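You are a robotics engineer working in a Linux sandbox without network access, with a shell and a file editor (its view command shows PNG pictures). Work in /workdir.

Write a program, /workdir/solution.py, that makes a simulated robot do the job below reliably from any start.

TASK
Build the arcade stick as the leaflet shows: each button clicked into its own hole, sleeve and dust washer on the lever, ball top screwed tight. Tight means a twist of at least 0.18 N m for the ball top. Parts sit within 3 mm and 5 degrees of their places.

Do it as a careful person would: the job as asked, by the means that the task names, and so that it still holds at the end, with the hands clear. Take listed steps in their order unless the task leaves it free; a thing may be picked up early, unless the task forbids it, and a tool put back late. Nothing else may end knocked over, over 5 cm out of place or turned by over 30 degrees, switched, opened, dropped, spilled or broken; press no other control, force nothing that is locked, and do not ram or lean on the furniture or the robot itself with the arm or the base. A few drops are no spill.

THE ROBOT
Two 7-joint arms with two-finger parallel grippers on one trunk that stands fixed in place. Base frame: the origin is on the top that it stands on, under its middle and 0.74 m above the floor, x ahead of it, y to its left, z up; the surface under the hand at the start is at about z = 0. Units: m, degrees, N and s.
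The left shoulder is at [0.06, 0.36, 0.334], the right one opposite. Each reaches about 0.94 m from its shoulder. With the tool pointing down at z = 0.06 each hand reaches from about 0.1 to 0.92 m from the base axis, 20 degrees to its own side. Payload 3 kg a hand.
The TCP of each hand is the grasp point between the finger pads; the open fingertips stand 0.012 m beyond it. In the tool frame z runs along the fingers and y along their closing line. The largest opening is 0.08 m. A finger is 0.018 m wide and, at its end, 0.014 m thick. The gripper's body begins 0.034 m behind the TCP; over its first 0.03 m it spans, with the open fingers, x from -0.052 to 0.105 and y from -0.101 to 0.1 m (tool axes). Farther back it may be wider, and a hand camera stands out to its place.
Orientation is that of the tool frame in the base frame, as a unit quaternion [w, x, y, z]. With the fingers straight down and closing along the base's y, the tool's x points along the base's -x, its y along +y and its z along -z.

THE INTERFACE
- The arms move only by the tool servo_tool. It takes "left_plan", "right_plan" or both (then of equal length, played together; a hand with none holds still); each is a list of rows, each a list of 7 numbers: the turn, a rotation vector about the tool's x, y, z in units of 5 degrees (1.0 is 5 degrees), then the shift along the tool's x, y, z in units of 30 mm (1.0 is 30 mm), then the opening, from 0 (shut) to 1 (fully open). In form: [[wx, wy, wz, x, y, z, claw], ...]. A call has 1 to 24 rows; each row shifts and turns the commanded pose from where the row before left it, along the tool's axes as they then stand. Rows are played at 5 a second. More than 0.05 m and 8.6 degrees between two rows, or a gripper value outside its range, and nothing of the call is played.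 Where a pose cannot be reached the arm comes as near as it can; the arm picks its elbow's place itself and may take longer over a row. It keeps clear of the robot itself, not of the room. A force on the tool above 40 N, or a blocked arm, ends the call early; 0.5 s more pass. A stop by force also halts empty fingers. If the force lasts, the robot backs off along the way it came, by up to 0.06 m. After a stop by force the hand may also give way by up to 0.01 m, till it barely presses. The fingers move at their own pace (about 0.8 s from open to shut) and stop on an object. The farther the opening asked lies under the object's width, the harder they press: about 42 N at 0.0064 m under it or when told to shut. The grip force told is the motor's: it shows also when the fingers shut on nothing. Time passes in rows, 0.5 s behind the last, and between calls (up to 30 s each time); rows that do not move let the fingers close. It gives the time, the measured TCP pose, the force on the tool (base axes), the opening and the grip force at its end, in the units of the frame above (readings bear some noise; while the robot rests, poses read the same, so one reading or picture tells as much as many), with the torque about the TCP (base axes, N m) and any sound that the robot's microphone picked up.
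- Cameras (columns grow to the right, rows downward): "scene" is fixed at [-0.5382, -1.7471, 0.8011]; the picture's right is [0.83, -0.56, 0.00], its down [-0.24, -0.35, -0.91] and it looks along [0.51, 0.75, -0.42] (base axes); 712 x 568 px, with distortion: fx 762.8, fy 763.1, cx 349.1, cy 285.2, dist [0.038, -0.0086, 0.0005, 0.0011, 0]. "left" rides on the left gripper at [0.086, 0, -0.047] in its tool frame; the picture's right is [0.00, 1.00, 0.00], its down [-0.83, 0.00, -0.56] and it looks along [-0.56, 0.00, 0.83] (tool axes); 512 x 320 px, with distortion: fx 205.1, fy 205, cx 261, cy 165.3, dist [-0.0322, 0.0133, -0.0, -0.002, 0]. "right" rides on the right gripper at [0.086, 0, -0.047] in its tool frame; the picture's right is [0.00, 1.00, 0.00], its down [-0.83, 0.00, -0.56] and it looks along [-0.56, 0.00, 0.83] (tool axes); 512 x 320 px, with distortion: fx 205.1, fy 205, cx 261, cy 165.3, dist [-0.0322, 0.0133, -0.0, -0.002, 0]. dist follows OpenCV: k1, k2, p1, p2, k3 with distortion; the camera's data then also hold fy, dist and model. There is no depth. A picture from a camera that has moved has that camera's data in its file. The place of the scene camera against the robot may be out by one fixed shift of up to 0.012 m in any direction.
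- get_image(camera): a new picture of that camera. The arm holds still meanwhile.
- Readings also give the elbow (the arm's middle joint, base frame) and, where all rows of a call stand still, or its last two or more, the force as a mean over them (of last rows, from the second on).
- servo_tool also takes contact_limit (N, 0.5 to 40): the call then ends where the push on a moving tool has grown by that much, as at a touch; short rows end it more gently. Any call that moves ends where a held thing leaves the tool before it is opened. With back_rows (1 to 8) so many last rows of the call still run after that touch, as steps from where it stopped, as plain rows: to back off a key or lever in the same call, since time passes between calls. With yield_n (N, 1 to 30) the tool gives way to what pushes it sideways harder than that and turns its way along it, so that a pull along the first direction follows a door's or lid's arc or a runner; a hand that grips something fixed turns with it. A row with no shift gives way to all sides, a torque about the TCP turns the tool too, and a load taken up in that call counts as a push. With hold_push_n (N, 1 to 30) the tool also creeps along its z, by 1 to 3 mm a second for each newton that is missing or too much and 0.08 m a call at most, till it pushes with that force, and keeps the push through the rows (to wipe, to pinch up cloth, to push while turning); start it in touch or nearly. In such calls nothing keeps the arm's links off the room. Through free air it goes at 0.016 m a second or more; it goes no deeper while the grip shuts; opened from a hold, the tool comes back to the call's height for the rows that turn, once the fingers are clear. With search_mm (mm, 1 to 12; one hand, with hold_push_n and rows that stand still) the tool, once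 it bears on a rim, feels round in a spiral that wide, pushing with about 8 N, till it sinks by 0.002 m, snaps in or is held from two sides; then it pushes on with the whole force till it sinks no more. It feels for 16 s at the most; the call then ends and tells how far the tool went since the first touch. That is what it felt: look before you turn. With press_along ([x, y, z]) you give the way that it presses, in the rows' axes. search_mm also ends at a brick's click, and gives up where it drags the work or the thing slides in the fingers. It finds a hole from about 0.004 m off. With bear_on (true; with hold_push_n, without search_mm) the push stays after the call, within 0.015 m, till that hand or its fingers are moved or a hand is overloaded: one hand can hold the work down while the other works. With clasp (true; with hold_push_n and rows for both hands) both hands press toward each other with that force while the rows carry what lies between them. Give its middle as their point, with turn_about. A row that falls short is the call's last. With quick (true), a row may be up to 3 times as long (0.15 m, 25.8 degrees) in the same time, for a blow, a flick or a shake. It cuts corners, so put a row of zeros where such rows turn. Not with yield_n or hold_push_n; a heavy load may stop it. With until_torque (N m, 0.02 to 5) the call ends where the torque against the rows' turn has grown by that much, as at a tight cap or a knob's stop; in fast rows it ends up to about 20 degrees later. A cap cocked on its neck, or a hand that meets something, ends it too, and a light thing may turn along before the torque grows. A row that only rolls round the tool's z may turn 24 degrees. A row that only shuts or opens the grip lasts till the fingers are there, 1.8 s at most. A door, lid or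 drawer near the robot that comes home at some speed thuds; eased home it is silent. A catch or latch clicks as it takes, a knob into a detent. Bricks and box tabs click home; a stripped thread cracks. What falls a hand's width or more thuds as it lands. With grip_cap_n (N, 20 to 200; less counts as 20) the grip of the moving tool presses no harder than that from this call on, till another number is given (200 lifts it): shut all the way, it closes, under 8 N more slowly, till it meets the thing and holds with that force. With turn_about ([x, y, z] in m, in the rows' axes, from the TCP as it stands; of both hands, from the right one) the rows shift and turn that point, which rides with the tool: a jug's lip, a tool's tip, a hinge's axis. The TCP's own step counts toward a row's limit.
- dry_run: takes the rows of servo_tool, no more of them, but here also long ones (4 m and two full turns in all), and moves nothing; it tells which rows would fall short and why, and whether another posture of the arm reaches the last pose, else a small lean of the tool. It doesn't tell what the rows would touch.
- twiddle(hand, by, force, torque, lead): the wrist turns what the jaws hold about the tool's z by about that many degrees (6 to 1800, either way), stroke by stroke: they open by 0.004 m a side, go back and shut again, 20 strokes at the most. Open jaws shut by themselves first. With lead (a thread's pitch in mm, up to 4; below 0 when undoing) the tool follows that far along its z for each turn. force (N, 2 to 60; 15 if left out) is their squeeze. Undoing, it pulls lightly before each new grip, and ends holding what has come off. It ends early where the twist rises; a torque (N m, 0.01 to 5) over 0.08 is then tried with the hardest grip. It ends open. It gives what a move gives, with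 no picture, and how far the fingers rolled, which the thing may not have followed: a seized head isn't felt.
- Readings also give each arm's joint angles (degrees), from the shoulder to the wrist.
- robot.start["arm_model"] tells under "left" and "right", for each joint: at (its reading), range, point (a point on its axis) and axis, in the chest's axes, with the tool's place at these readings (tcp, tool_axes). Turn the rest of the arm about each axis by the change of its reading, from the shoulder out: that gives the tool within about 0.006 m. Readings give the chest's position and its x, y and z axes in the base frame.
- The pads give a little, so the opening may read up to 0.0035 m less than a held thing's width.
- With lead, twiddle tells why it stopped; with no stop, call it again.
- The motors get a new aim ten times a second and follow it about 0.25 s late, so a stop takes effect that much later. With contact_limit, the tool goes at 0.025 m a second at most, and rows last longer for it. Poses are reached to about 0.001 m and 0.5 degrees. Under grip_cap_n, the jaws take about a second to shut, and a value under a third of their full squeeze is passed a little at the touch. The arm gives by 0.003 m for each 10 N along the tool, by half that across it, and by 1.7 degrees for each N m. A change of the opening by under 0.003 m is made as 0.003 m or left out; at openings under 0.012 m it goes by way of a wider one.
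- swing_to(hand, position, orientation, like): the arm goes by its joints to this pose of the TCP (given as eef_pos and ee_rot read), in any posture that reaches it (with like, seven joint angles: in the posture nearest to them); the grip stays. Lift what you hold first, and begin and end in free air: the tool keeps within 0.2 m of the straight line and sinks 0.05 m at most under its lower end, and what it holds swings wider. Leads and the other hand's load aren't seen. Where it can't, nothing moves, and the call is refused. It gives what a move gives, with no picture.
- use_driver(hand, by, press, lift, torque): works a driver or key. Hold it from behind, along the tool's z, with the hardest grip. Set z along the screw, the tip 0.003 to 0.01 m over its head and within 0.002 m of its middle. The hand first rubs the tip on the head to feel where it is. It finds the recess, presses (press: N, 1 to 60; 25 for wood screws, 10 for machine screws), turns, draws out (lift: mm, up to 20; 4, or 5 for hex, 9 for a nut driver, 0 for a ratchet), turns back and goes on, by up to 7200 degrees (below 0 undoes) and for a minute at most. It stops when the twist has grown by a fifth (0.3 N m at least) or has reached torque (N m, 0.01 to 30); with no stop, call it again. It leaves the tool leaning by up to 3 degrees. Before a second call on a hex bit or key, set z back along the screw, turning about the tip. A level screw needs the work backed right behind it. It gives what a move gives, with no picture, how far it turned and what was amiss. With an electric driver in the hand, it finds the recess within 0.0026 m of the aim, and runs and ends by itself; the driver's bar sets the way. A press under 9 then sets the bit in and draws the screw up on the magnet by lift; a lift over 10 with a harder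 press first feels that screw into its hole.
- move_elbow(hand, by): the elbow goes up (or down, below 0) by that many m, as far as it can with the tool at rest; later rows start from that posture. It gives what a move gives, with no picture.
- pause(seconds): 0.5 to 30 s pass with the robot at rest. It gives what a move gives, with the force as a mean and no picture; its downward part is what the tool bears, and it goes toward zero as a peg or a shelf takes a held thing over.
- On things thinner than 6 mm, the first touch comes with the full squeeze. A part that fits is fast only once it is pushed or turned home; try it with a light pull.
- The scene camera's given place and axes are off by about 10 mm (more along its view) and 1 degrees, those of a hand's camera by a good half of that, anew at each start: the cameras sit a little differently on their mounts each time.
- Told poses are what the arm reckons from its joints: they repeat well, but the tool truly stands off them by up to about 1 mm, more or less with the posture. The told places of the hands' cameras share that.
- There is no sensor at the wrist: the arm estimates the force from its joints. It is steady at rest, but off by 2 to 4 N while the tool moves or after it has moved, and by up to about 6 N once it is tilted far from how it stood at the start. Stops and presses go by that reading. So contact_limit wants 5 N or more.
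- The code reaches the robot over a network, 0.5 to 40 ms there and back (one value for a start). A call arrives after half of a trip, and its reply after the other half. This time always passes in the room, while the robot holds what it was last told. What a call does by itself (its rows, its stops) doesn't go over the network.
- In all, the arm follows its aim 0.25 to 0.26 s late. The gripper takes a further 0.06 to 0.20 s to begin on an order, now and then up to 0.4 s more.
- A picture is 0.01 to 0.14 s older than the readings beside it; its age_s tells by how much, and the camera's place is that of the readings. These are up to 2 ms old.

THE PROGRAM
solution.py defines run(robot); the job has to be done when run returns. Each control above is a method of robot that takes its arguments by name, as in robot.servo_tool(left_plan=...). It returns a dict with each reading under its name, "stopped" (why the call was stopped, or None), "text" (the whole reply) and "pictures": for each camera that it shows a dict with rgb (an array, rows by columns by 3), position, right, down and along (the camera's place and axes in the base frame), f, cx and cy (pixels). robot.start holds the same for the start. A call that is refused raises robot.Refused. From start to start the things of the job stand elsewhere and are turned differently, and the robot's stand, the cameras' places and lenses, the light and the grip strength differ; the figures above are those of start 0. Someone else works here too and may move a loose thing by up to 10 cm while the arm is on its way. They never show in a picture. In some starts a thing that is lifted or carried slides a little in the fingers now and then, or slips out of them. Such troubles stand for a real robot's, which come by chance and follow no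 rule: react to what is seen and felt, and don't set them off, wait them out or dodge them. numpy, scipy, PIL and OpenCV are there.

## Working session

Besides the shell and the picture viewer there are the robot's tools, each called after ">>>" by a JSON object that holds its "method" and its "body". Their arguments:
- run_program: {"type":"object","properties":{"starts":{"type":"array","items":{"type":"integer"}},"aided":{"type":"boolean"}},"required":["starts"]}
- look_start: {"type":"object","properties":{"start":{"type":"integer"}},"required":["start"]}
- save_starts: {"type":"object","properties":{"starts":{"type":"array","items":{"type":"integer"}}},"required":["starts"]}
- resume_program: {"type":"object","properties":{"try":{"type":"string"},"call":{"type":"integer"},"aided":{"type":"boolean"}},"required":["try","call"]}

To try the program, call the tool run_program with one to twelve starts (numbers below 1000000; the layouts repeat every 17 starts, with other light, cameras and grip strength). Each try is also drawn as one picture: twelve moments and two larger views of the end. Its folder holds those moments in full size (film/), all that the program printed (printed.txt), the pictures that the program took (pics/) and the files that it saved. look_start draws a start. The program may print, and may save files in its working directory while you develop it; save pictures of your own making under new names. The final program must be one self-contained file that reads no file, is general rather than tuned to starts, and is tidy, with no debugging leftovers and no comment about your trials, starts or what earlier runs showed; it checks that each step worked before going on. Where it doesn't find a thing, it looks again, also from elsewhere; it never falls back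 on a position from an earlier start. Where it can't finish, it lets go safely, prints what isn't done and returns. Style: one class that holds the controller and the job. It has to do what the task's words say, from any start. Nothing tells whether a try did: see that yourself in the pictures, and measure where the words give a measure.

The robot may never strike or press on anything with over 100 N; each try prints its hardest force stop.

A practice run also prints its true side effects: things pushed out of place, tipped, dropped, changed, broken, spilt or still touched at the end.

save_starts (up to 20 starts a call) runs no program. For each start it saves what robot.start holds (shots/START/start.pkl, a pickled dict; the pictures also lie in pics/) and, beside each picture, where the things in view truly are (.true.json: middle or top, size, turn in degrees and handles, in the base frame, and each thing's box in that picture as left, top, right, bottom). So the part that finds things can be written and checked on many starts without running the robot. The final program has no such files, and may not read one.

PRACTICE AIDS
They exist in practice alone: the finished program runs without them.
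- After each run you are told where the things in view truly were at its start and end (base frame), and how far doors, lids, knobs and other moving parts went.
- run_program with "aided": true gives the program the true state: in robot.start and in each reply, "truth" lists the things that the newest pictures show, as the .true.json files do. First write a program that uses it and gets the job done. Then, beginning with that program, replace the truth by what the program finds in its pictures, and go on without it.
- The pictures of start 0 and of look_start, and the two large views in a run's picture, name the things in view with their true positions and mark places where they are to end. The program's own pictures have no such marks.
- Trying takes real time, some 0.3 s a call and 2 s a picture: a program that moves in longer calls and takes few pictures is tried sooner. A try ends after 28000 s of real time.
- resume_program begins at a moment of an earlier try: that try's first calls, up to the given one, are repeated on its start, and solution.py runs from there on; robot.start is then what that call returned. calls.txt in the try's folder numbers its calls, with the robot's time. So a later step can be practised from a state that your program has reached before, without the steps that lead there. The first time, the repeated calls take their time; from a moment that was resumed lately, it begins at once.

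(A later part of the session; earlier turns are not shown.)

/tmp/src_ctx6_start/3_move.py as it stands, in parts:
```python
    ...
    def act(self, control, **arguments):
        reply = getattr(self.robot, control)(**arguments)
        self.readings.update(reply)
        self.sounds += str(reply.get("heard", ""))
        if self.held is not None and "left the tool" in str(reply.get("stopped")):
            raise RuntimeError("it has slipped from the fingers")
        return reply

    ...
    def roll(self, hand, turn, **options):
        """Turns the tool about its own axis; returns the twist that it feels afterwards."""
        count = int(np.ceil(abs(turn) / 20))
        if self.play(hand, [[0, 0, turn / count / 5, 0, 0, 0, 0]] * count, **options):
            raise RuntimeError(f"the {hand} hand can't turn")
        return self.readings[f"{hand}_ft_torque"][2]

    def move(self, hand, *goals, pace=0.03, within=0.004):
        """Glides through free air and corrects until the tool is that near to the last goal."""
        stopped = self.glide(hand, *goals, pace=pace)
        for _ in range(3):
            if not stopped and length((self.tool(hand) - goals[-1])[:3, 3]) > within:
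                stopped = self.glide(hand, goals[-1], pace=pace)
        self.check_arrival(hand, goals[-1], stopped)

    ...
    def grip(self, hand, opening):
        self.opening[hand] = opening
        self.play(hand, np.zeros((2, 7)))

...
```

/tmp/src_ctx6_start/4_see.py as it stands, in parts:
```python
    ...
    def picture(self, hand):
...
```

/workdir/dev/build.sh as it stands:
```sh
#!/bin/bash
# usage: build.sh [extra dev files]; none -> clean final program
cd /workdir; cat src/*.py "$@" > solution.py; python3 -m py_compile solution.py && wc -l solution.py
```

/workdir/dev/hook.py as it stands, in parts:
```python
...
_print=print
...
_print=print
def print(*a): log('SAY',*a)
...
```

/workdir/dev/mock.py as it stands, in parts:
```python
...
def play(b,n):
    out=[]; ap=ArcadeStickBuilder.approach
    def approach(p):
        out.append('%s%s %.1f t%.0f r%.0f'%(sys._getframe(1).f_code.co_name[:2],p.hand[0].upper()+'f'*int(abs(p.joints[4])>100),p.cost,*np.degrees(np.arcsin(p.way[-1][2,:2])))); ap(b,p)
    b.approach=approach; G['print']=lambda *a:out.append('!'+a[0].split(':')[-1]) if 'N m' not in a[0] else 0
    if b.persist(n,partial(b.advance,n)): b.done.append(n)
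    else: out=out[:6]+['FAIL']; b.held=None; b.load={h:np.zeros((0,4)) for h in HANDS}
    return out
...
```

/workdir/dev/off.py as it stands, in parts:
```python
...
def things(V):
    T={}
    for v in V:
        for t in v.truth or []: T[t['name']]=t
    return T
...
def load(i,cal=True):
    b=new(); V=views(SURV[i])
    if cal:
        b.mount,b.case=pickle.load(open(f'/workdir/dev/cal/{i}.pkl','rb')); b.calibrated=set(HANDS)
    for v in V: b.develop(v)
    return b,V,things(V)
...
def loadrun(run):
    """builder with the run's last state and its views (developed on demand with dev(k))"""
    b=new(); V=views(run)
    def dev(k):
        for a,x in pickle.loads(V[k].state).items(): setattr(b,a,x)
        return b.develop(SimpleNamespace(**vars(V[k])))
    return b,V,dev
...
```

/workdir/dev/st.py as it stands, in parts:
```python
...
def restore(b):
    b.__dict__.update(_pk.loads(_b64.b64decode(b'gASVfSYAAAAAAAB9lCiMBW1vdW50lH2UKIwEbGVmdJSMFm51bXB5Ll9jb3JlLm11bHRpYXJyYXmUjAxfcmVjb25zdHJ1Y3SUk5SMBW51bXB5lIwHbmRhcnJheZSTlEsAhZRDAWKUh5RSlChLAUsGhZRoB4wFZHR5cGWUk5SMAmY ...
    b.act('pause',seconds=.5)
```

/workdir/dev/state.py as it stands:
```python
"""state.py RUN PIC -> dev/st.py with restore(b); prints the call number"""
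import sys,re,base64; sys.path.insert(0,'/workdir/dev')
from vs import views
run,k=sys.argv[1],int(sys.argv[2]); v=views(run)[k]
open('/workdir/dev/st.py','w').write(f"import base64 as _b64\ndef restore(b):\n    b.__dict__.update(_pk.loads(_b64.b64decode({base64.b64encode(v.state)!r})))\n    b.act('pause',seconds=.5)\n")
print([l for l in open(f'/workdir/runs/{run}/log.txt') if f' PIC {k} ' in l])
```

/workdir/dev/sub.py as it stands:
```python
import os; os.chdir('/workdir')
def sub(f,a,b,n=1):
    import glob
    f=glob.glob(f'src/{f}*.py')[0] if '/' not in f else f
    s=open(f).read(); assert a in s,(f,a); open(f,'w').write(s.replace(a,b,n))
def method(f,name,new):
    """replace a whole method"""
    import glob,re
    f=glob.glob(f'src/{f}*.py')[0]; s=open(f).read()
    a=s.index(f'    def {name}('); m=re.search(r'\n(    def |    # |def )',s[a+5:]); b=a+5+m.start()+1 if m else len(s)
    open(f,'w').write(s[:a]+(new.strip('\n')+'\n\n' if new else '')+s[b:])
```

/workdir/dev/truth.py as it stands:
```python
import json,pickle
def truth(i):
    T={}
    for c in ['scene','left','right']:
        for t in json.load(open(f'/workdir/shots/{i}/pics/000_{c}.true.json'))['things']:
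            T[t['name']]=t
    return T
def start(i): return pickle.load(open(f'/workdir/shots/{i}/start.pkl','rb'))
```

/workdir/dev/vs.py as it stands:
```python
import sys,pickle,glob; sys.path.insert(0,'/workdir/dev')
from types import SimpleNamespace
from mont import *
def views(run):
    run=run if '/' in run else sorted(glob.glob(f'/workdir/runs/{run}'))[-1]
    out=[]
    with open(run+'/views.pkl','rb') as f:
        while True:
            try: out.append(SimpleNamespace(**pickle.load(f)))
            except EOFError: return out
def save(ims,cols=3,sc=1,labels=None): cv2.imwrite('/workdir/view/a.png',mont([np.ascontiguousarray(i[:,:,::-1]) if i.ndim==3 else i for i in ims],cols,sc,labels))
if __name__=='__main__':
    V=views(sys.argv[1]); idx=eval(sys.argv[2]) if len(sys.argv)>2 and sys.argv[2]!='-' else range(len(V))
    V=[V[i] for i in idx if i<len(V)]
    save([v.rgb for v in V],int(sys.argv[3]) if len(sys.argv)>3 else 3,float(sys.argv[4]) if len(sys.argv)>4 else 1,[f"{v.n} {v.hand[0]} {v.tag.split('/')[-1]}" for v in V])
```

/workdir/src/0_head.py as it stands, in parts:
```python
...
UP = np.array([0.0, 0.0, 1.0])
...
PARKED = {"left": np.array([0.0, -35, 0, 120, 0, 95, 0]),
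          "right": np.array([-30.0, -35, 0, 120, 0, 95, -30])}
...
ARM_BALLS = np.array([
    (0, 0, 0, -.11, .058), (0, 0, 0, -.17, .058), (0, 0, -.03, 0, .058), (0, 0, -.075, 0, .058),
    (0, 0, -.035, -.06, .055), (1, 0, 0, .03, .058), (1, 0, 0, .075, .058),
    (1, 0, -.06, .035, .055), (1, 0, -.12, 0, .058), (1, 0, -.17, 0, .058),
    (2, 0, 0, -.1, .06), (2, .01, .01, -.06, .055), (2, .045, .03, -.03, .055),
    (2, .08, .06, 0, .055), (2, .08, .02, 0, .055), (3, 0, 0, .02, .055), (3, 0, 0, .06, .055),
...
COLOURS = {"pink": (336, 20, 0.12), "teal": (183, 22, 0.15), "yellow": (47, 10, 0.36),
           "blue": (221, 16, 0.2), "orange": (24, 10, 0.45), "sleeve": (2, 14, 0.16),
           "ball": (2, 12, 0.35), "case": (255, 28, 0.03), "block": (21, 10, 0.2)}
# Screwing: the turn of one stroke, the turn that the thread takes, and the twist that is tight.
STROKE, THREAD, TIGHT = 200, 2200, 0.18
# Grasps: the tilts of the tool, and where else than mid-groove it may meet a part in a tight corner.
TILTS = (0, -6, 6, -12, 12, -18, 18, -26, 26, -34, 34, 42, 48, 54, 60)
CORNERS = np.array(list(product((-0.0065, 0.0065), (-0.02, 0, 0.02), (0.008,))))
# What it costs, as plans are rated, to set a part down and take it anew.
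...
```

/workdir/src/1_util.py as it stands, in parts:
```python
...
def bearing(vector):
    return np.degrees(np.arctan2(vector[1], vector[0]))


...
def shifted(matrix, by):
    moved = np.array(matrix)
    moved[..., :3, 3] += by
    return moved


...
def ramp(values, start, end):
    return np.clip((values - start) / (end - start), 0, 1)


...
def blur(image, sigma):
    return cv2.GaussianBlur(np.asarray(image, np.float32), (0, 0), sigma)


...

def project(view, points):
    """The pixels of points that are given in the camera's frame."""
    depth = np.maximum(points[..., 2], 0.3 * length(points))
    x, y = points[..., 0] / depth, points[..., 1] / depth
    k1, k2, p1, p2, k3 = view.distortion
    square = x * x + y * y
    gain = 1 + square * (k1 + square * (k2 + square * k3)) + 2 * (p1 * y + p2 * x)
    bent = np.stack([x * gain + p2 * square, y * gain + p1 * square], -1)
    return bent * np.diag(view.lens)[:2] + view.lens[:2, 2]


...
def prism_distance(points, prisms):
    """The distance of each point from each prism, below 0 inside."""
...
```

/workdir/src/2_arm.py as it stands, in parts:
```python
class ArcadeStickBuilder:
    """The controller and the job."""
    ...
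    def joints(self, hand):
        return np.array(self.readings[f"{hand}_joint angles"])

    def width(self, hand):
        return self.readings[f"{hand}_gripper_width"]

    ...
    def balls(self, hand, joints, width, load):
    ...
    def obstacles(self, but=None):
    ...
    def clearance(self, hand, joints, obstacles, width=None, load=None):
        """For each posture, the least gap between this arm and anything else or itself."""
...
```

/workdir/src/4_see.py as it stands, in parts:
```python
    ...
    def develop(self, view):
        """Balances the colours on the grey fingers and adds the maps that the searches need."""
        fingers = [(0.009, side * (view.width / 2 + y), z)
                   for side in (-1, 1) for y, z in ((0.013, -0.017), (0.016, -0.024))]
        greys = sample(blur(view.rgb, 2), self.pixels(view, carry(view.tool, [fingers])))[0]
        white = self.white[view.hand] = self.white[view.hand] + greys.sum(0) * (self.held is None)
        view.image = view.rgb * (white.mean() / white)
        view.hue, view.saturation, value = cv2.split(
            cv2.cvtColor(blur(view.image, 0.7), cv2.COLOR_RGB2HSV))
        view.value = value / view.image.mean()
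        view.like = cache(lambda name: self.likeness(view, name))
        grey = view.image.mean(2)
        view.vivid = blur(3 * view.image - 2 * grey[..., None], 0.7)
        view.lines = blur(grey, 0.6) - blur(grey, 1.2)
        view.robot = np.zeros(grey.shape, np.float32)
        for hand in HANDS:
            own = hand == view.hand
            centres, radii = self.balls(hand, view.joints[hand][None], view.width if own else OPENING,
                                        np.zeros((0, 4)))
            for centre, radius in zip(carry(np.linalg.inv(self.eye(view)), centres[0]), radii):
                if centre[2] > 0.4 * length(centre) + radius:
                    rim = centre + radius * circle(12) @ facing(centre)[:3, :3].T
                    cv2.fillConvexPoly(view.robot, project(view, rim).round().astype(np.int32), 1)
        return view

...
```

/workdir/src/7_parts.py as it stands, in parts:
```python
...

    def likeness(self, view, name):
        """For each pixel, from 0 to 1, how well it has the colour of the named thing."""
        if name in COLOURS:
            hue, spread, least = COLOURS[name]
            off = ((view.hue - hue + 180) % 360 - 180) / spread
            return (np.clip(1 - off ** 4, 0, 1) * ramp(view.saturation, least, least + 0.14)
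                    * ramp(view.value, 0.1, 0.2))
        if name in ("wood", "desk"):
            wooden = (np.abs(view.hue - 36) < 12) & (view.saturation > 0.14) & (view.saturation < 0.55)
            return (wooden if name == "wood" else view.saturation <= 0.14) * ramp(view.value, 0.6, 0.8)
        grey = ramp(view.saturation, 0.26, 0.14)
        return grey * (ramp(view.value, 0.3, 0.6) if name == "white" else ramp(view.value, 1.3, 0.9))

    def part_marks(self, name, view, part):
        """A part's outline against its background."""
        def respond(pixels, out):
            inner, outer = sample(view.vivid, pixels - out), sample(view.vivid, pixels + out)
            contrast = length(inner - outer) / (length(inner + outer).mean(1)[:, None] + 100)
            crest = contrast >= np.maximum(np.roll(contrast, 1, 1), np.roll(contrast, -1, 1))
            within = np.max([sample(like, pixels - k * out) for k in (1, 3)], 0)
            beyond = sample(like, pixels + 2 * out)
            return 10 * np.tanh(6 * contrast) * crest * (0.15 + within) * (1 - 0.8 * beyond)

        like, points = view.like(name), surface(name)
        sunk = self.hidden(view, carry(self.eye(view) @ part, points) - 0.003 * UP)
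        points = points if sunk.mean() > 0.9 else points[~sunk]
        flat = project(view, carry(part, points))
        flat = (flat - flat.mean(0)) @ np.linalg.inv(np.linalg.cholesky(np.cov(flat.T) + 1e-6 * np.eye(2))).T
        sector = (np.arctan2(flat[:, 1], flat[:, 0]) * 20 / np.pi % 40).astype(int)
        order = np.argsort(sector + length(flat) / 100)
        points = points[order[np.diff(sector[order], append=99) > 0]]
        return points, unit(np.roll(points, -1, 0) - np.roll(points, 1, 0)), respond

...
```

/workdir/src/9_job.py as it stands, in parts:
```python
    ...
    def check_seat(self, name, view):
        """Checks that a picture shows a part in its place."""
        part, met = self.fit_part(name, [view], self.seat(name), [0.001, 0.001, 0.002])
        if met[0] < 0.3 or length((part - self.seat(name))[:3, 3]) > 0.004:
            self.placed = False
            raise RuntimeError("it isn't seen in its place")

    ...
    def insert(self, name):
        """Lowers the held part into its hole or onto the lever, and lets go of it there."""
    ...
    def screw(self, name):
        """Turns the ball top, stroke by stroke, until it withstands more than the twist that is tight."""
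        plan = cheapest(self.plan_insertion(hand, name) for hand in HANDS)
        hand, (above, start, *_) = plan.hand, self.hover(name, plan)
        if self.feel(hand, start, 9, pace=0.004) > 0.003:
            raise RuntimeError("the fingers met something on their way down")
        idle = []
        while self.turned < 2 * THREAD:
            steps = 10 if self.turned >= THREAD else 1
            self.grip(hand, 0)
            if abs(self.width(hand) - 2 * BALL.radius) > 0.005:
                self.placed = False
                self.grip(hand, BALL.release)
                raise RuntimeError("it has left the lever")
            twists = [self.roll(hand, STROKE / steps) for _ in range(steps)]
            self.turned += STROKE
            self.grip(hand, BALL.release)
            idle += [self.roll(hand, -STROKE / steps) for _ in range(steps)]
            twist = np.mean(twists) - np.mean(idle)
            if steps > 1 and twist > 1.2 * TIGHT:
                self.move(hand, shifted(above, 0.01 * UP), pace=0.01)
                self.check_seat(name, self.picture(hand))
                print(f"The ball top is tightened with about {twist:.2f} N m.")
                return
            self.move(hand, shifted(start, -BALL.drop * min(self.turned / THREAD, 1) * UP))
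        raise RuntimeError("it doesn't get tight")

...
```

```bash
cd /workdir && python3 - <<'EOF'
import pickle,numpy as np
o=pickle.load(open('runs/038_start345/tw.pkl','rb'))
for s in (0,1):
    r=[x for x in o if x[0]==s]; idle=[x[2] for x in o if x[0]==s+.5]
    print('idle %.3f sd %.3f'%(np.mean(idle),np.std(idle)))
    for k in range(0,100,4):
        g=r[k:k+4]; print(k*2,'T %.2f'%np.mean([x[2] for x in g]),[x[3] for x in g if x[3] is not None],'%.0f'%g[-1][6],g[-1][5],end=' | ' if k%12!=8 else '\n')
    print()
EOF
```

```text
idle -0.008 sd 0.077
0 T 0.03 [-162.0, -166.0] 143 0.0332 | 8 T 0.02 [-170.0, -174.0] 135 0.0332 | 16 T -0.12 [-178.0, 178.0] 127 0.0332
24 T -0.06 [173.0, 170.0] 119 0.0332 | 32 T -0.01 [166.0, 162.0] 111 0.0332 | 40 T -0.02 [158.0, 154.0] 103 0.0332
48 T 0.04 [150.0, 146.0] 95 0.0332 | 56 T -0.08 [142.0, 138.0] 87 0.0332 | 64 T 0.04 [134.0, 130.0] 79 0.0332
72 T -0.05 [126.0, 122.0] 71 0.0332 | 80 T -0.03 [117.0, 113.0] 63 0.0332 | 88 T 0.01 [109.0, 105.0] 55 0.0332
96 T -0.01 [101.0, 98.0] 47 0.0332 | 104 T 0.01 [94.0, 89.0] 39 0.0332 | 112 T -0.03 [86.0, 82.0] 31 0.0332
120 T -0.06 [78.0, 74.0] 23 0.0332 | 128 T -0.06 [70.0, 66.0] 15 0.0332 | 136 T 0.04 [62.0, 57.0] 7 0.0332
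144 T 0.10 [54.0, 50.0] -1 0.0332 | 152 T 0.13 [46.0, 42.0] -9 0.0332 | 160 T 0.15 [38.0, 34.0] -17 0.0332
168 T 0.23 [30.0, 26.0] -24 0.0332 | 176 T 0.29 [22.0, 18.0] -33 0.0332 | 184 T 0.42 [15.0, 11.0] -40 0.0332
192 T 0.40 [8.0, 6.0] -48 0.0334 | 
idle -0.002 sd 0.082
0 T 0.38 [6.0, 6.0] 144 0.033 | 8 T 0.41 [5.0, 4.0] 136 0.033 | 16 T 0.56 [2.0, 1.0] 128 0.0332
24 T 0.32 [0.0, 0.0] 120 0.0336 | 32 T 0.34 [0.0, -1.0] 111 0.0332 | 40 T 0.27 [-1.0, -1.0] 104 0.0328
48 T 0.64 [-2.0, -3.0] 96 0.0332 | 56 T 0.50 [-4.0, -4.0] 88 0.0336 | 64 T 0.34 [-5.0, -5.0] 79 0.0334
72 T 0.13 [-5.0, -5.0] 71 0.0328 | 80 T 0.53 [-6.0, -6.0] 64 0.0332 | 88 T 0.49 [-7.0, -7.0] 56 0.0336
96 T 0.46 [-8.0, -8.0] 48 0.0336 | 104 T 0.24 [-8.0, -8.0] 40 0.033 | 112 T 0.51 [-9.0, -9.0] 32 0.0332
120 T 0.47 [-10.0, -10.0] 24 0.0336 | 128 T 0.46 [-11.0, -11.0] 16 0.0336 | 136 T 0.23 [-11.0, -11.0] 7 0.0328
144 T 0.36 [-11.0, -12.0] 0 0.0328 | 152 T 0.56 [-12.0, -13.0] -8 0.0336 | 160 T 0.36 [-13.0, -13.0] -16 0.0336
168 T 0.20 [-13.0, -13.0] -25 0.033 | 176 T 0.49 [-14.0, -14.0] -32 0.0328 | 184 T 0.68 [-15.0, -15.0] -40 0.0334
192 T 0.46 [-15.0, -16.0] -48 0.0336 | 
```

```bash
cd /workdir && cat > dev/e31.py <<'EOF'
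def run(robot):
    b=ArcadeStickBuilder(robot); restore(b); h='left'; b.held=None; b.opening[h]=.046
    def yaw():
        v=b.act('get_image',camera=h); t=[t for t in v['truth'] if t['name'].startswith('ball')]
        return t[0]['yaw'] if t else None
    b.play(h,np.zeros((1,7)),grip_cap_n=20)
    for steps in (1,10,10,1,1,10,1,1,50,1,1):
        b.grip(h,0); b.grip(h,0); g=b.readings['left_grip_force']
        t=[b.roll(h,200/steps) for _ in range(steps)]
        b.grip(h,.046); y=yaw(); b.roll(h,-200)
        _print(steps,g,'%.2f'%np.mean(t),y,end=' | ')
EOF
dev/build.sh dev/hook.py dev/st.py dev/e31.py
```

```text
1662 solution.py
```

>>> {"method": "resume_program", "body": {"try": "037_start345", "call": 362, "aided": true}}

```text
start 345: the program ran to its end; ended at 764 s after 144 calls; force stops 0; side effects: none; picture: runs/039_start345/film.png
truly, at the start (base frame, m): arcade stick case middle [0.277, -0.15, 0.044], turned 91.0 degrees; shaft sleeve middle [0.391, 0.031, 0.015], turned 180.0 degrees; dust washer middle [0.371, 0.118, 0.023], turned 95.0 degrees; orange arcade button middle [0.426, -0.364, 0.017], turned -150.0 degrees; pink arcade button middle [0.308, -0.347, 0.017], turned 92.0 degrees; white arcade button middle [0.245, -0.351, 0.017], turned 98.0 degrees; teal arcade button middle [0.41, -0.092, 0.017], turned -139.0 degrees; blue arcade button middle [0.444, -0.251, 0.017], turned -166.0 degrees; yellow arcade button middle [0.437, -0.153, 0.017], turned 97.0 degrees; ball top middle [0.205, 0.154, 0.017], turned 1.0 degrees; arcade stick leaflet middle [0.603, -0.173, 0.133], turned -95.0 degrees; peg block middle [0.371, 0.118, 0.014], turned -85.0 degrees; blue plug middle [0.414, 0.208, 0.006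], turned 90.0 degrees; blue plug middle [0.414, 0.264, 0.006], turned 90.0 degrees; blue lead middle [0.294, 0.236, 0.003]; green plug middle [0.414, 0.32, 0.006], turned 90.0 degrees
truly, at the end (base frame, m): arcade stick case middle [0.277, -0.149, 0.044], turned 91.0 degrees; shaft sleeve middle [0.27, -0.227, 0.063], turned 136.0 degrees; dust washer middle [0.27, -0.227, 0.053], turned 45.0 degrees; orange arcade button middle [0.284, -0.103, 0.045], turned -70.0 degrees; pink arcade button middle [0.245, -0.057, 0.045], turned 97.0 degrees; white arcade button middle [0.299, -0.143, 0.045], turned 92.0 degrees; teal arcade button middle [0.242, -0.098, 0.045], turned 169.0 degrees; blue arcade button middle [0.287, -0.062, 0.045], turned -176.0 degrees; yellow arcade button middle [0.257, -0.137, 0.045], turned 81.0 degrees; ball top middle [0.27, -0.227, 0.095], turned -6.0 degrees; arcade stick leaflet middle [0.603, -0.173, 0.133], turned -95.0 degrees; peg block middle [0.371, 0.118, 0.014], turned -85.0 degrees
1 20.7 0.16 11.0 | 10 20.8 0.15 3.0 | 10 21.0 0.18 2.0 | 1 21.0 0.16 1.0 | 1 20.8 0.10 0.0 | 10 20.8 0.20 -1.0 | 1 20.6 0.12 -1.0 | 1 21.0 0.15 -2.0 | 50 20.9 0.19 -5.0 | 1 20.6 0.05 -6.0 | 1 21.5 -0.05 -6.0 |
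```

```bash
cd /workdir && grep -n "PIC" runs/037_start354/log.txt | tail -2; awk '/screw\/hover/{f=1} f' runs/037_start354/log.txt | sed -n '46,60p' | sed 's/  */ /g' | cut -c1-110
```

```text
634:  #360 PIC 75 left /persist/advance/screw/hover
894:  #619 PIC 76 left _inst2/persist/advance/screw
 #404 t=796.9 servo l n2 [ 0.3525 -0.0661 0.0999] w 0.0464 F [-0.1 -1.1 -0.4] T [-0.06, 0.14, -0.13] 
 #405 t=799.6 servo l n10 [ 0.3536 -0.0675 0.0999] w 0.0464 F [-0.2 0.6 -0.2] T [-0.14, 0.09, 0.11] 
 #406 t=800.6 servo l n1 [ 0.3538 -0.0677 0.1001] w 0.0464 F [-0.3 0.6 -0.2] T [-0.27, 0.05, -0.02] 
 #407 t=801.9 servo l n2 [ 0.3539 -0.0673 0.1 ] w 0.0339 F [0.5 1.8 0.1] T [-0.24, 0.06, 0.05] 
 #408 t=804.7 servo l n10 [ 0.3533 -0.0671 0.0995] w 0.033 F [-1.7 -1.3 -0.1] T [-0.1, -0.19, 0.31] 
 #409 t=806.6 servo l n2 [ 0.3534 -0.0671 0.0994] w 0.0462 F [-1.3 -0.2 -0.3] T [-0.1, -0.21, -0.03] 
 #410 t=809.4 servo l n10 [ 0.3539 -0.0671 0.0996] w 0.0462 F [-1. 0.6 -0.3] T [-0.08, -0.09, -0.13] 
 #411 t=812.2 servo l n1 [ 0.3531 -0.0676 0.0986] w 0.0462 F [-0.8 0.8 -0.4] T [-0.15, -0.06, -0.04] 
 #412 t=813.7 servo l n2 [ 0.3534 -0.0671 0.0984] w 0.0337 F [ 0.4 2.9 -0.3] T [-0.07, -0.15, -0.03] 
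 #413 t=814.6 servo l n1 [ 0.3535 -0.0674 0.0981] w 0.033 F [-0.4 1. -0.3] T [-0.14, -0.13, 0.19] 
 #414 t=816.3 servo l n1 [ 0.3533 -0.0679 0.0981] w 0.0337 F [ 0.1 -1.8 0.7] T [-0.23, 0.14, 0.11] 
 #415 t=817.2 servo l n1 [ 0.353 -0.0682 0.0985] w 0.0332 F [-3.1 -2. 0.6] T [-0.09, -0.02, 0.26] 
 #416 t=818.2 servo l n1 [ 0.3529 -0.0677 0.0989] w 0.0334 F [-3. -0.2 -0.7] T [-0.23, -0.26, 0.0] 
 #417 t=819.1 servo l n1 [ 0.3532 -0.067 0.0993] w 0.0337 F [-3.5 1.9 -0.7] T [-0.18, -0.1, 0.21] 
 #418 t=820.0 servo l n1 [ 0.353 -0.0671 0.0993] w 0.0332 F [-3.9 1.2 0. ] T [0.0, 0.04, -0.06] 
```

```bash
cd /workdir && python3 dev/state.py 037_start354 75 && cat > dev/e31.py <<'EOF'
def run(robot):
    b=ArcadeStickBuilder(robot); restore(b); h='left'; b.held=None; b.opening[h]=.046
    def yaw():
        v=b.act('get_image',camera=h); t=[t for t in v['truth'] if t['name'].startswith('ball')]
        return t[0]['yaw'] if t else None
    out=[]
    for stroke in range(2):
        b.grip(h,0)
        for k in range(100):
            t=b.roll(h,2); out.append((stroke,k,t,yaw() if k%4==3 else None,b.joints(h)[6],b.width(h),b.readings['left_grip_force']))
        b.grip(h,.046)
        for k in range(50): out.append((stroke+.5,k,b.roll(h,-4),None,b.joints(h)[6],0,0))
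    _pk.dump(out,open('tw.pkl','wb'))
EOF
dev/build.sh dev/hook.py dev/st.py dev/e31.py
```

```text
['  #360 PIC 75 left /persist/advance/screw/hover\n']
1664 solution.py
```

>>> {"method": "resume_program", "body": {"try": "037_start354", "call": 406, "aided": true}}

```text
start 354: the program ran to its end; ended at 1022 s after 355 calls; force stops 1, the hardest at 40 N; side effects: none; picture: runs/040_start354/film.png
truly, at the start (base frame, m): arcade stick case middle [0.347, -0.145, 0.044], turned -89.0 degrees; shaft sleeve middle [0.263, 0.17, 0.015], turned 8.0 degrees; dust washer middle [0.35, 0.067, 0.023], turned 78.0 degrees; orange arcade button middle [0.219, -0.314, 0.017], turned 109.0 degrees; pink arcade button middle [0.165, -0.152, 0.017], turned 6.0 degrees; white arcade button middle [0.251, -0.45, 0.017], turned -27.0 degrees; teal arcade button middle [0.448, -0.387, 0.017], turned -28.0 degrees; blue arcade button middle [0.329, -0.356, 0.017], turned 91.0 degrees; yellow arcade button middle [0.209, -0.227, 0.017], turned 83.0 degrees; ball top middle [0.209, 0.002, 0.017], turned 39.0 degrees; arcade stick leaflet middle [0.59, -0.093, 0.133], turned -97.0 degrees; gamepad leaflet middle [0.469, -0.66, 0.133], turned -90.0 degrees; peg block middle [0.35, 0.067, 0.014], turned -102.0 degrees
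truly, at the end (base frame, m): arcade stick case middle [0.347, -0.145, 0.044], turned -89.0 degrees; shaft sleeve middle [0.354, -0.067, 0.063], turned -30.0 degrees; dust washer middle [0.354, -0.068, 0.053], turned 66.0 degrees; orange arcade button middle [0.339, -0.191, 0.045], turned 148.0 degrees; pink arcade button middle [0.379, -0.237, 0.045], turned 23.0 degrees; white arcade button middle [0.325, -0.151, 0.045], turned -36.0 degrees; teal arcade button middle [0.381, -0.196, 0.045], turned 70.0 degrees; blue arcade button middle [0.337, -0.232, 0.045], turned 114.0 degrees; yellow arcade button middle [0.367, -0.157, 0.045], turned -47.0 degrees; ball top middle [0.353, -0.067, 0.095], turned -33.0 degrees; peg block middle [0.35, 0.067, 0.014], turned -102.0 degrees; arcade stick leaflet middle [0.59, -0.093, 0.133], turned -97.0 degrees; blue plug middle [0.414, 0.209, 0.006], turned 90.0 degrees; blue lead middle [0.294, 0.236, 0.003]; blue plug middle [0.414, 0.264, 0.006], turned 90.0 degrees; green plug middle [0.414, 0.321, 0.006], turned 90.0 degrees
```

```bash
cd /workdir && python3 - <<'EOF'
import pickle,numpy as np
o=pickle.load(open('runs/040_start354/tw.pkl','rb'))
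for s in (0,1):
    r=[x for x in o if x[0]==s]; idle=[x[2] for x in o if x[0]==s+.5]; z=np.mean(idle)
    print('idle %.3f sd %.3f'%(z,np.std(idle)))
    print(' '.join('%.2f@%d'%(np.mean([x[2] for x in r[k:k+4]])-z,r[k+3][3]) for k in range(0,100,4)))
r=[x for x in o if x[0]==1]; ph=np.array([x[1]*2%22.5 for x in r]); T=np.array([x[2] for x in r])-z
print('mean',T.mean(),'by phase',[round(T[(ph>=a)&(ph<a+2.25)].mean(),2) for a in np.arange(0,22.5,2.25)], np.mean([x[6] for x in r]))
EOF
```

```text
idle -0.052 sd 0.074
-0.02@-128 -0.05@-136 -0.00@-144 -0.01@-152 -0.02@-160 0.02@-168 0.01@-176 -0.07@176 0.02@168 0.10@160 0.10@152 0.05@144 0.04@136 0.05@128 0.09@120 0.05@112 0.04@104 0.09@97 -0.01@89 0.09@81 0.02@73 -0.03@65 0.08@56 0.09@49 0.07@41
idle -0.058 sd 0.058
0.07@33 0.07@25 0.01@17 0.09@10 0.03@2 0.10@-4 0.10@-11 0.21@-17 0.29@-23 0.31@-25 0.22@-26 0.03@-26 0.16@-26 0.28@-27 0.19@-28 0.14@-28 0.15@-28 0.31@-29 0.32@-30 0.05@-30 0.04@-31 0.34@-32 0.24@-32 0.14@-32 0.17@-32
mean 0.16070000000000004 by phase [np.float64(0.14), np.float64(0.13), np.float64(0.16), np.float64(0.15), np.float64(0.21), np.float64(0.19), np.float64(0.13), np.float64(0.16), np.float64(0.17), np.float64(0.18)] 23.965
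```

```bash
cd /workdir
python3 - <<'EOF'
import sys; sys.path.insert(0,'dev')
from sub import *
sub('0_','''STROKE, THREAD, TIGHT = 200, 2200, 0.18
''','''STROKE, THREAD, TIGHT = 200, 2200, 0.18
# Pads that slip round the ball top keep up at most this share of the twist at which they broke loose.
SLIPPING = 0.7
''')
sub('9_','''        idle = []
''','''        idle, twist = [], 0
''')
sub('9_','''            twist = np.mean(twists) - np.mean(idle)
            if steps > 1 and twist > 1.2 * TIGHT:
                self.move(hand, shifted(above, 0.01 * UP), pace=0.01)
                self.check_seat(name, self.picture(hand))
                print(f"The ball top is tightened with about {twist:.2f} N m.")
''','''            if steps > 1:
                twist = (twist + (np.mean(twists) - np.mean(idle)) / SLIPPING) / 2
            if twist > 1.1 * TIGHT:
                self.move(hand, shifted(above, 0.01 * UP), pace=0.01)
                self.check_seat(name, self.picture(hand))
''')
EOF
cat src/5_case.py src/6_room.py; sed -n '120,$p' src/4_see.py; cat dev/smoke.py
```

```text
    # Finding the case

    def case_marks(self, view, case):
        """The white rings on the panel, as far as no button and no held part hides them."""
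        spokes = np.tile(circle(40), (len(RINGS), 1))
        rings = np.repeat(RINGS, 40, 0)
        points = rings * [1, 1, 0] + rings[:, 2:] * spokes
        sight = np.linalg.inv(case)[:3, 3] - points
        free = np.ones(len(points), bool)
        for name, (radius, height) in product(HOLES, ((0.0175, 0.0035), (0.013, 0.009))):
            if name in self.done:
                free &= length((points + sight * height / sight[:, 2:])[:, :2] - HOLES[name]) > radius
        for *centre, radius in self.load[view.hand]:
            centre = carry(np.linalg.inv(self.eye(view) @ case) @ view.tool, centre)
            free &= length(np.cross(centre - points, unit(sight))) > radius
        return points[free], np.cross(UP, spokes[free]), lambda pixels, _: sample(view.lines, pixels) / 2.5

    def pad_marks(self, view, _):
        """The edges of the black pads on the grey fingers."""
        edges = np.linspace(PAD_EDGE[:-1], PAD_EDGE[1:], 16)[3:-3].reshape(-1, 3) + (0, view.width / 2, 0)
        tangents = np.tile(unit(np.diff(PAD_EDGE, axis=0)), (10, 1))
        grey = blur(view.image.mean(2), 0.6)
        return (np.r_[edges, edges * (1, -1, 1)], np.r_[tangents, tangents * (-1, 1, -1)],
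                lambda pixels, out: (sample(grey, pixels + out) - sample(grey, pixels - out)) / 15)

    def fit_case(self, view, guess, give, reaches):
        """The case's pose near the guess, or None if the picture doesn't bear it out."""
        def place(state, view):
            return np.linalg.inv(self.eye(view)) @ nudged(guess, state)

        state, met = self.align([view], [(place, self.case_marks)],
                                give * np.array([1, 1, 1, FIXED, FIXED, 5]), reaches)
        return nudged(guess, state) if met[0] > 0.5 else None

    def sight_case(self, view):
        """The case's pose as this one picture has it, or None."""
        guess = self.spot([view], "case", CASE - 0.008, PANEL)[0]
        lines = blur(np.clip(view.lines, -3, 8), 0.8)
        shifts = lattice(*[np.arange(-0.024, 0.025, 0.002)] * 2, 0).reshape(-1, 1, 3)
        best = -np.inf
        for flip, turn, rise in product((0, 180), np.arange(-6, 7, 1.5), (-0.008, 0, 0.008)):
            trial = guess @ pose(rise * UP, flip + turn)
            points = self.case_marks(view, np.linalg.inv(self.eye(view)) @ trial)[0][::2]
            pixels = self.pixels(view, carry(trial, points) + shifts)
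            scores = (sample(lines, pixels) * self.shown(view, pixels)).mean(1)
            if scores.max() > best:
                best, case = scores.max(), shifted(trial, shifts[scores.argmax(), 0])
        return self.fit_case(view, case, 0.01, (3, 2, 1.5))

    def calibrate(self, views, sightings):
        """Finds how a camera sits on its mount, and the case, from views of the case and the pads."""
        def place(state, view):
            return np.linalg.inv(self.eye(view, state[:6])) @ nudged(case, state[6:])

        def pads(state, view):
            return np.linalg.inv(self.eye(view, state[:6])) @ view.told @ rig

        rig = np.mean([np.linalg.inv(view.told) @ view.tool for view in views], 0)
        case = shifted(sightings[-1], (PANEL - sightings[-1][2, 3]) * UP)
        give = np.array([0.008] * 3 + [0.01] * 3 + [0.02, 0.02, 2e-4, FIXED, FIXED, 0.05])
        slopes = np.concatenate([np.c_[
            view.told[:3, :3], np.cross(view.told[:3, :3].T, case[:3, 3] - view.told[:3, 3]).T,
            -np.eye(3), np.zeros((3, 3))] for view in views]) * give / 0.001
        gaps = np.concatenate([case[:3, 3] - seen[:3, 3] for seen in sightings]) / 0.001
        state = give * np.linalg.solve(slopes.T @ slopes + np.eye(12), slopes.T @ gaps)
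        state, met = self.align(views, [(place, self.case_marks), (pads, self.pad_marks)], give,
                                (6, 3, 2, 1.5), state)
        return state[:6], nudged(case, state[6:]), met[:len(views)]

    # Finding what is in the way

    def leaflet_marks(self, view, _):
        """The rim of a white leaflet."""
        def respond(pixels, out):
            return 25 * np.min([sample(paper, pixels - inner * out) - sample(paper, pixels + outer * out)
                                for inner, outer in ((0.75, 0.75), (1.5, 3))], 0)

        paper = blur(view.image[..., 2] / view.image.mean(), 0.5)
        corners = np.array([(1, 1, 0), (1, -1, 0), (-1, -1, 0), (-1, 1, 0), (1, 1, 0)]) * LEAFLET
        rim = np.linspace(corners[:-1], corners[1:], 22)[1:-1].reshape(-1, 3)
        return rim, np.tile(unit(np.diff(corners, axis=0)), (20, 1)), respond

    def find_leaflets(self, views):
        """The poses of the leaflets that face the robot."""
        def place(state, view):
            return np.linalg.inv(self.eye(view)) @ nudged(plate, state)

        cell, rises = 0.004, np.linspace(-1, 1, 9)
        xs, ys = np.arange(0.2, 0.8, cell), np.arange(-1.5, 0.8, cell)
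        height = -LEAFLET[0] * np.sin(np.radians(LEAFLET_PITCH))
        papers = [cv2.morphologyEx(blur(view.image[..., 2] / view.image.mean(), 0.5),
                                   cv2.MORPH_CLOSE, np.ones((3, 3))) for view in views]
        slopes = np.zeros((len(rises), 2, len(xs), len(ys)))
        for slope, rise in zip(slopes, rises):
            count = 0.5
            for view, paper in zip(views, papers):
                pixels = self.pixels(view, lattice(xs, ys, height * (1 + rise)))
                seen = self.shown(view, pixels)
                slope += np.clip(np.gradient(blur(sample(paper, pixels), 0.8)), -0.05, 0.05) * seen
                count = count + seen
            slope /= 0.05 * count
        marks = [(k, side, 1, -side) for k in range(len(rises)) for side in (-1, 1)] + [
            (k, side, 0, -rises[k]) for k in (0, -1) for side in np.linspace(-0.9, 0.9, 10)]
        yaws = np.arange(-20, 21, 2)
        scores = np.zeros((len(yaws), len(xs), len(ys)))
        for (score, yaw), (k, side, axis, sign) in product(zip(scores, yaws), marks):
            offset = carry(pose(yaw=yaw, pitch=LEAFLET_PITCH), LEAFLET * (rises[k], side, 0))[:2]
            score += sign * np.roll(slopes[k, axis], -np.round(offset / cell).astype(int), (0, 1))
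        leaflets = []
        while scores.max() > 0.37 * len(marks):
            turn, x, y = np.unravel_index(scores.argmax(), scores.shape)
            plate = pose((xs[x], ys[y], height), yaws[turn], LEAFLET_PITCH)
            state, _ = self.align(views, [(place, self.leaflet_marks)],
                                  np.array([0.01, 0.01, FIXED, FIXED, FIXED, 0.03]), (4, 2))
            leaflets.append(nudged(plate, state))
            scores[..., np.abs(ys - ys[y]) < 2 * LEAFLET[1] - 0.02] = 0
        return leaflets

    def map_room(self, views):
        """Replaces the first, cautious idea of the room by what the views show."""
        self.leaflets = self.find_leaflets(views)
        self.scenery = []
        for plate in self.leaflets:
            prop = plate @ pose(pitch=-LEAFLET_PITCH) @ pose((0.06, 0, -plate[2, 3]))
            self.scenery += [prism(plate, LEAFLET), prism(prop, (0.06, 0.15, plate[2, 3] + 0.01))]
        points = lattice(np.arange(0.14, WALLS[0], 0.005), np.arange(-1, WALLS[1], 0.005), 0)
        wood, desk = (self.gather(views, points, [view.like(kind) for view in views])[0]
                      for kind in ("wood", "desk"))
        bare = wood + desk * (desk[12:60].sum(0) > 0.3 * wood[12:60].sum(0))
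        lined, _ = self.gather(views, points, [
            cv2.dilate(length(view.vivid - blur(view.vivid, 3)), np.ones((3, 3))) for view in views])
        known = [prism(self.case, CASE)] + [
            prism(plate @ pose(pitch=-LEAFLET_PITCH) @ pose((0.2, 0, 0)), (0.28, LEAFLET[1], 1))
            for plate in self.leaflets] + self.find_block(views)
        self.bare = points[::6, ::6][cv2.erode(bare * (lined < 30), np.ones((13, 13)))[::6, ::6] > 0.7]
        strange = (bare < 0.25) & (points[..., 0] > 0.2) & (prism_distance(points, known).min(-1) > 0.01)
        strange = cv2.morphologyEx(strange.astype(np.uint8), cv2.MORPH_OPEN, np.ones((11, 11)))
        for first in range(0, len(points), 8):
            band = strange[first:first + 8]
            for y, x, across, deep, _ in cv2.connectedComponentsWithStats(band)[2][1:]:
                near, far = points[first + x, y], points[first + x + deep - 1, y + across - 1]
                height = np.interp(far[0], (0.55, 0.63), (0.07, 0.29))
                self.scenery.append(prism(pose((near + far) / 2), (far - near) / 2 + (0.003, 0.003, height)))

    def find_block(self, views):
        """Notes where the peg block stands, if the views show it."""
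        middle, score = self.spot(views, "block", BLOCK, BLOCK[2])
        self.block = [prism(shifted(middle, -BLOCK[2] * UP), BLOCK)] + [
            prism(middle @ pose((x, 0, 0)), (0.008, 0.008, 0.017), 0.008) for x in (-0.07, 0.07)]
        self.block *= bool(score > 0.3)
        return self.block

        return state, np.array([(lines[:, 6] / (1 + (miss / 0.4 / reach) ** 4)).sum() / max(len(miss), 12)
                                for lines, miss in zip(matches, misses(state))])

    def blocked(self, tools, target, but=None):
        """For each pose of a tool, whether something stands between its camera and the target."""
        lenses = carry(np.asarray(tools), [LENS])
        sights = target + np.linspace(0.15, 0.95, 17)[:, None] * (lenses - target)
        return prism_distance(sights, self.obstacles(but)).min((1, 2)) < 0.008

    def look(self, hand, target, distance, yaw=0, tilt=LENS_TILT, name=None):
        """Takes a picture of the target from a new place, as near to that side as the arm can."""
        options = list(product((0, 20, -20, 45, -45, 75, -75, 120, -120, 180),
                               (0, -15, 15, -30, 30), (0, 0.05, 0.12)))
        tools = []
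        for turn, nod, back in options:
            tool = hand_pose((0, 0, 0), yaw + turn, tilt + nod)
            aim = tool @ pose(LENS, 0, -LENS_TILT) @ [0.08 * distance, 0, distance + back, 1]
            tools.append(shifted(tool, target - aim[:3]))
        tools = np.array(tools)
        self.park(OTHER[hand])
        costs, joints = self.rate(hand, tools[:, None], self.obstacles(), None, self.load[hand])
        costs += np.abs(options) @ [1 / 40, 1 / 25, 10] + length(joints - self.joints(hand)) / 200
        costs += 4 * ramp(length(carry(tools - self.tool(hand), [LENS])[:, 0]), 0.1, 0.03)
        costs += 2 * ramp(tools[:, 0, 3], 0.15, 0.03) + self.mishaps * self.random.random(len(costs))
        costs += 0 if name is None else 5 * self.blocked(tools, target, name)
        if not np.isfinite(costs.min()):
            raise RuntimeError(f"the {hand} camera can't be brought there")
        self.swing(hand, joints[costs.argmin()])
        return self.picture(hand)

"""runs the real perception on stored pictures of one whole job, in order of their tags"""
from off import *
b=new(); V=views('023_start103'); tags=[v.tag for v in V]
def feed(idx):
    it=iter(idx)
    b.look=b.picture=lambda *a,**k:b.develop(SimpleNamespace(**vars(V[next(it)])))
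b.move=lambda *a,**k:0
feed(range(15)); b.survey(); T=partsof(things(V[:15]))
print('survey',{n:round(float(length((b.parts[n]-truepose(n,T[n]))[:2,3]))*1e3,1) for n in b.parts})
mount=dict(b.mount)
def at(k):
    for a,x in pickle.loads(V[k].state).items(): setattr(b,a,x)
    b.mount=mount
at(15); feed(range(15,20)); b.parts['pink']=truepose('pink',T['pink']); b.locate('pink')
at(95); feed(range(95,104)); b.parts['ball']=truepose('ball',T['ball']); b.locate('ball')
for k,t in enumerate(tags):
    if t.endswith('insert') and k in range(90,104):
        at(k); feed([k]); v=b.picture(); b.check_case(v); print(b.held.name,b.check_hold(b.held.name,v),end=' ')
at(103); feed([103]); b.check_seat('ball',b.picture()); print('ok')
```

```bash
cd /workdir && python3 - <<'EOF'
import sys; sys.path.insert(0,'dev')
from sub import *
sub('9_','''                self.check_seat(name, self.picture(hand))
                return
''','''                self.check_seat(name, self.picture(hand))
                print(f"The ball top withstands a twist of at least {twist:.2f} N m.")
                return
''')
EOF
cat > dev/t_mem.py <<'EOF'
import sys,tracemalloc,resource; sys.path.insert(0,'/workdir/dev')
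import off
print('base rss',resource.getrusage(0).ru_maxrss>>10)
B=off.ArcadeStickBuilder; peaks={}; times={}
import time
def wrap(n):
    old=getattr(B,n)
    def new(s,*a,**k):
        tracemalloc.reset_peak(); c=tracemalloc.get_traced_memory()[0]; t=time.process_time(); r=old(s,*a,**k)
        p=tracemalloc.get_traced_memory()[1]; peaks[n]=max(peaks.get(n,(0,0)),((p-c)>>20,c>>20)); times[n]=times.get(n,0)+time.process_time()-t; return r
    setattr(B,n,new)
for n in 'sight_case calibrate find_leaflets find_block candidates fit_part find_bore develop'.split(): wrap(n)
tracemalloc.start()
exec(open('/workdir/dev/smoke.py').read())
print(peaks,{k:round(v,1) for k,v in times.items()},'rss',resource.getrusage(0).ru_maxrss>>10)
EOF
python3 dev/t_mem.py
```

```text
base rss 77
survey {'ball': 0.3, 'washer': 1.0, 'sleeve': 0.9, 'white': 0.5, 'orange': 0.7, 'blue': 1.2, 'yellow': 0.3, 'teal': 1.0, 'pink': 1.0}
washer True ball True ok
{'develop': (16, 180), 'sight_case': (43, 197), 'calibrate': (3, 198), 'find_leaflets': (34, 195), 'find_block': (49, 212), 'candidates': (74, 250), 'fit_part': (2, 358), 'find_bore': (16, 336)} {'develop': 0.7, 'sight_case': 10.5, 'calibrate': 1.0, 'find_leaflets': 0.8, 'find_block': 0.3, 'candidates': 6.0, 'fit_part': 1.9, 'find_bore': 0.1} rss 500
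```

```bash
cd /workdir && python3 - <<'EOF'
import sys,re; sys.path.insert(0,'dev')
from sub import *
s=open('src/7_parts.py').read()
a=s.index('    def likeness'); b=s.index('    def part_marks')
open('src/7_parts.py','w').write(s[:a]+s[b:])
sub('0_','''def project(view, points):''','''def likeness(hue, saturation, value, name):
    """For each pixel, from 0 to 1, how well it has the colour of the named thing."""
    if name in COLOURS:
        middle, spread, least = COLOURS[name]
        off = ((hue - middle + 180) % 360 - 180) / spread
        return np.clip(1 - off ** 4, 0, 1) * ramp(saturation, least, least + 0.14) * ramp(value, 0.1, 0.2)
    if name in ("wood", "desk"):
        wooden = (np.abs(hue - 36) < 12) & (saturation > 0.14) & (saturation < 0.55)
        return (wooden if name == "wood" else saturation <= 0.14) * ramp(value, 0.6, 0.8)
    grey = ramp(saturation, 0.26, 0.14)
    return grey * (ramp(value, 0.3, 0.6) if name == "white" else ramp(value, 1.3, 0.9))


def project(view, points):''')
sub('4_','''        view.image = view.rgb * (white.mean() / white)
        view.hue, view.saturation, value = cv2.split(
            cv2.cvtColor(blur(view.image, 0.7), cv2.COLOR_RGB2HSV))
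        view.value = value / view.image.mean()
        view.like = cache(lambda name: self.likeness(view, name))
''','''        view.image = view.rgb * np.float32(white.mean() / white)
        hue, saturation, value = cv2.split(cv2.cvtColor(blur(view.image, 0.7), cv2.COLOR_RGB2HSV))
        view.value = value / view.image.mean()
        view.like = cache(partial(likeness, hue, saturation, view.value))
''')
EOF
grep -n "view.hue\|view.saturation\|self.likeness" src/*.py; python3 dev/t_mem.py
cat > /tmp/t.py <<'EOF'
import sys; sys.path.insert(0,'/workdir/dev')
from off import *
b,V,dev=loadrun('037_start355'); k=[v.n for v in V if v.tag.endswith('take')]; print(k[:4]); dev(k[1]-3)
b.readings['left_joint angles']=PARKED['left']; b.readings['right_gripper_width']=.046
print([(p[:3,3]*1e3,bearing(p[:3,1])) for p in b.leaflets]); T=things(V[:k[1]]); print([(n,t['centre'],t['yaw']) for n,t in T.items() if 'leaflet' in n]); T=things(V); print([(n,t['centre'],t['yaw']) for n,t in T.items() if 'leaflet' in n])
path=np.linspace([-11.0, 21.0, 6.0, 122.0, 1.0, 50.0, -143.0],[-14.0, 24.0, 9.0, 127.0, 12.0, 44.0, -145.0],6)
print(b.clearance('right',path,b.obstacles())*1e3)
c,r=b.balls('right',path,.046,np.zeros((0,4))); d=prism_distance(c,b.obstacles())-r[:,None]
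for x,cc in zip(d,c): i=np.unravel_index(x.argmin(),x.shape); print(i[0]-len(ARM_BALLS),i[1],x.min().round(4),cc[i[0]])
EOF
python3 /tmp/t.py; grep -B12 "#79 " runs/037_start355/log.txt | grep "plan_\|recog" | cut -c1-150;  grep -A22 "#83 " runs/037_start355/log.txt | grep "plan_\|recog" | cut -c1-150
```

```text
src/4_see.py:21:        view.hue, view.saturation, value = cv2.split(
src/4_see.py:24:        view.like = cache(lambda name: self.likeness(view, name))
base rss 77
[17, 24, 29, 34]
[(array([ 564.35, -106.66,  132.07]), np.float64(92.17566571732273)), (array([ 448.66, -661.1 ,  132.07]), np.float64(89.93629583561395))]
[('arcade stick leaflet', [0.584, -0.106, 0.133], -88.0), ('gamepad leaflet', [0.467, -0.66, 0.133], -90.0)]
[('arcade stick leaflet', [0.584, -0.106, 0.133], -88.0), ('gamepad leaflet', [0.467, -0.66, 0.133], -90.0)]
[5.84 5.24 5.17 4.7  3.84 2.61]
42 2 0.0058 [ 0.57 -0.46  0.25]
42 2 0.0052 [ 0.56 -0.46  0.24]
42 2 0.0052 [ 0.55 -0.46  0.23]
42 2 0.0047 [ 0.55 -0.45  0.22]
42 2 0.0038 [ 0.54 -0.45  0.21]
42 2 0.0026 [ 0.53 -0.45  0.2 ]
recognise [1.3s] teal (array([ 0.556 , -0.3624,  0.0258]), array([-0.,  0.,  1.])) m0.75 TRUE [0.556, -0.363, 0.017] tilt 0 yaw -43.0 z [0.0, 0.033]
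plan_taking [1.0s] right  roll 0 7.5 yaw -230 tilt -18 [ -13.   24.    9.  127.   14.   43. -146.]Traceback (most recent call last):
  File "<stdin>", line 6, in <module>
  File "/workdir/dev/sub.py", line 5, in sub
    s=open(f).read(); assert a in s,(f,a); open(f,'w').write(s.replace(a,b,n))
                             ^^^^^^
AssertionError: ('src/0_head.py', 'def project(view, points):')
Traceback (most recent call last):
  File "/workdir/dev/t_mem.py", line 14, in <module>
    exec(open('/workdir/dev/smoke.py').read())
    ~~~~^^^^^^^^^^^^^^^^^^^^^^^^^^^^^^^^^^^^^^
  File "<string>", line 8, in <module>
  File "/workdir/solution.py", line 1029, in survey
    if met.min() > 0.3 and met.mean() > 0.6:
    ^^^^^^^^
  File "/workdir/solution.py", line 995, in find_case
    return found + self.candidates("washer", views, 2) if name == "white" and self.mishaps else found
               ^^^^^^^^^^^^^^^^^^^^^^^^^^^^^^^^^^^^^^^^^^^^^^^^^^^^^^^^^^^^^^^^^^^^^^^^^
  File "/workdir/dev/t_mem.py", line 9, in new
    tracemalloc.reset_peak(); c=tracemalloc.get_traced_memory()[0]; t=time.process_time(); r=old(s,*a,**k)
                                                                                             ~~~^^^^^^^^^^
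  File "/workdir/solution.py", line 796, in sight_case
    shifts = lattice(*[np.arange(-0.024, 0.025, 0.002)] * 2, 0).reshape(-1, 1, 3)
            ^^^^^^^^^^^^^^^^^^^^^^^^^^^^^^^^^^^^^^^^^^^^^^
  File "/workdir/solution.py", line 684, in spot
    for yaw in range(0, 180, 5):
    
  File "/workdir/solution.py", line 634, in <lambda>
    view.vivid = blur(3 * view.image - 2 * grey[..., None], 0.7)
                                   ^^^^^^^^^^^^^
AttributeError: 'ArcadeStickBuilder' object has no attribute 'likeness'
```

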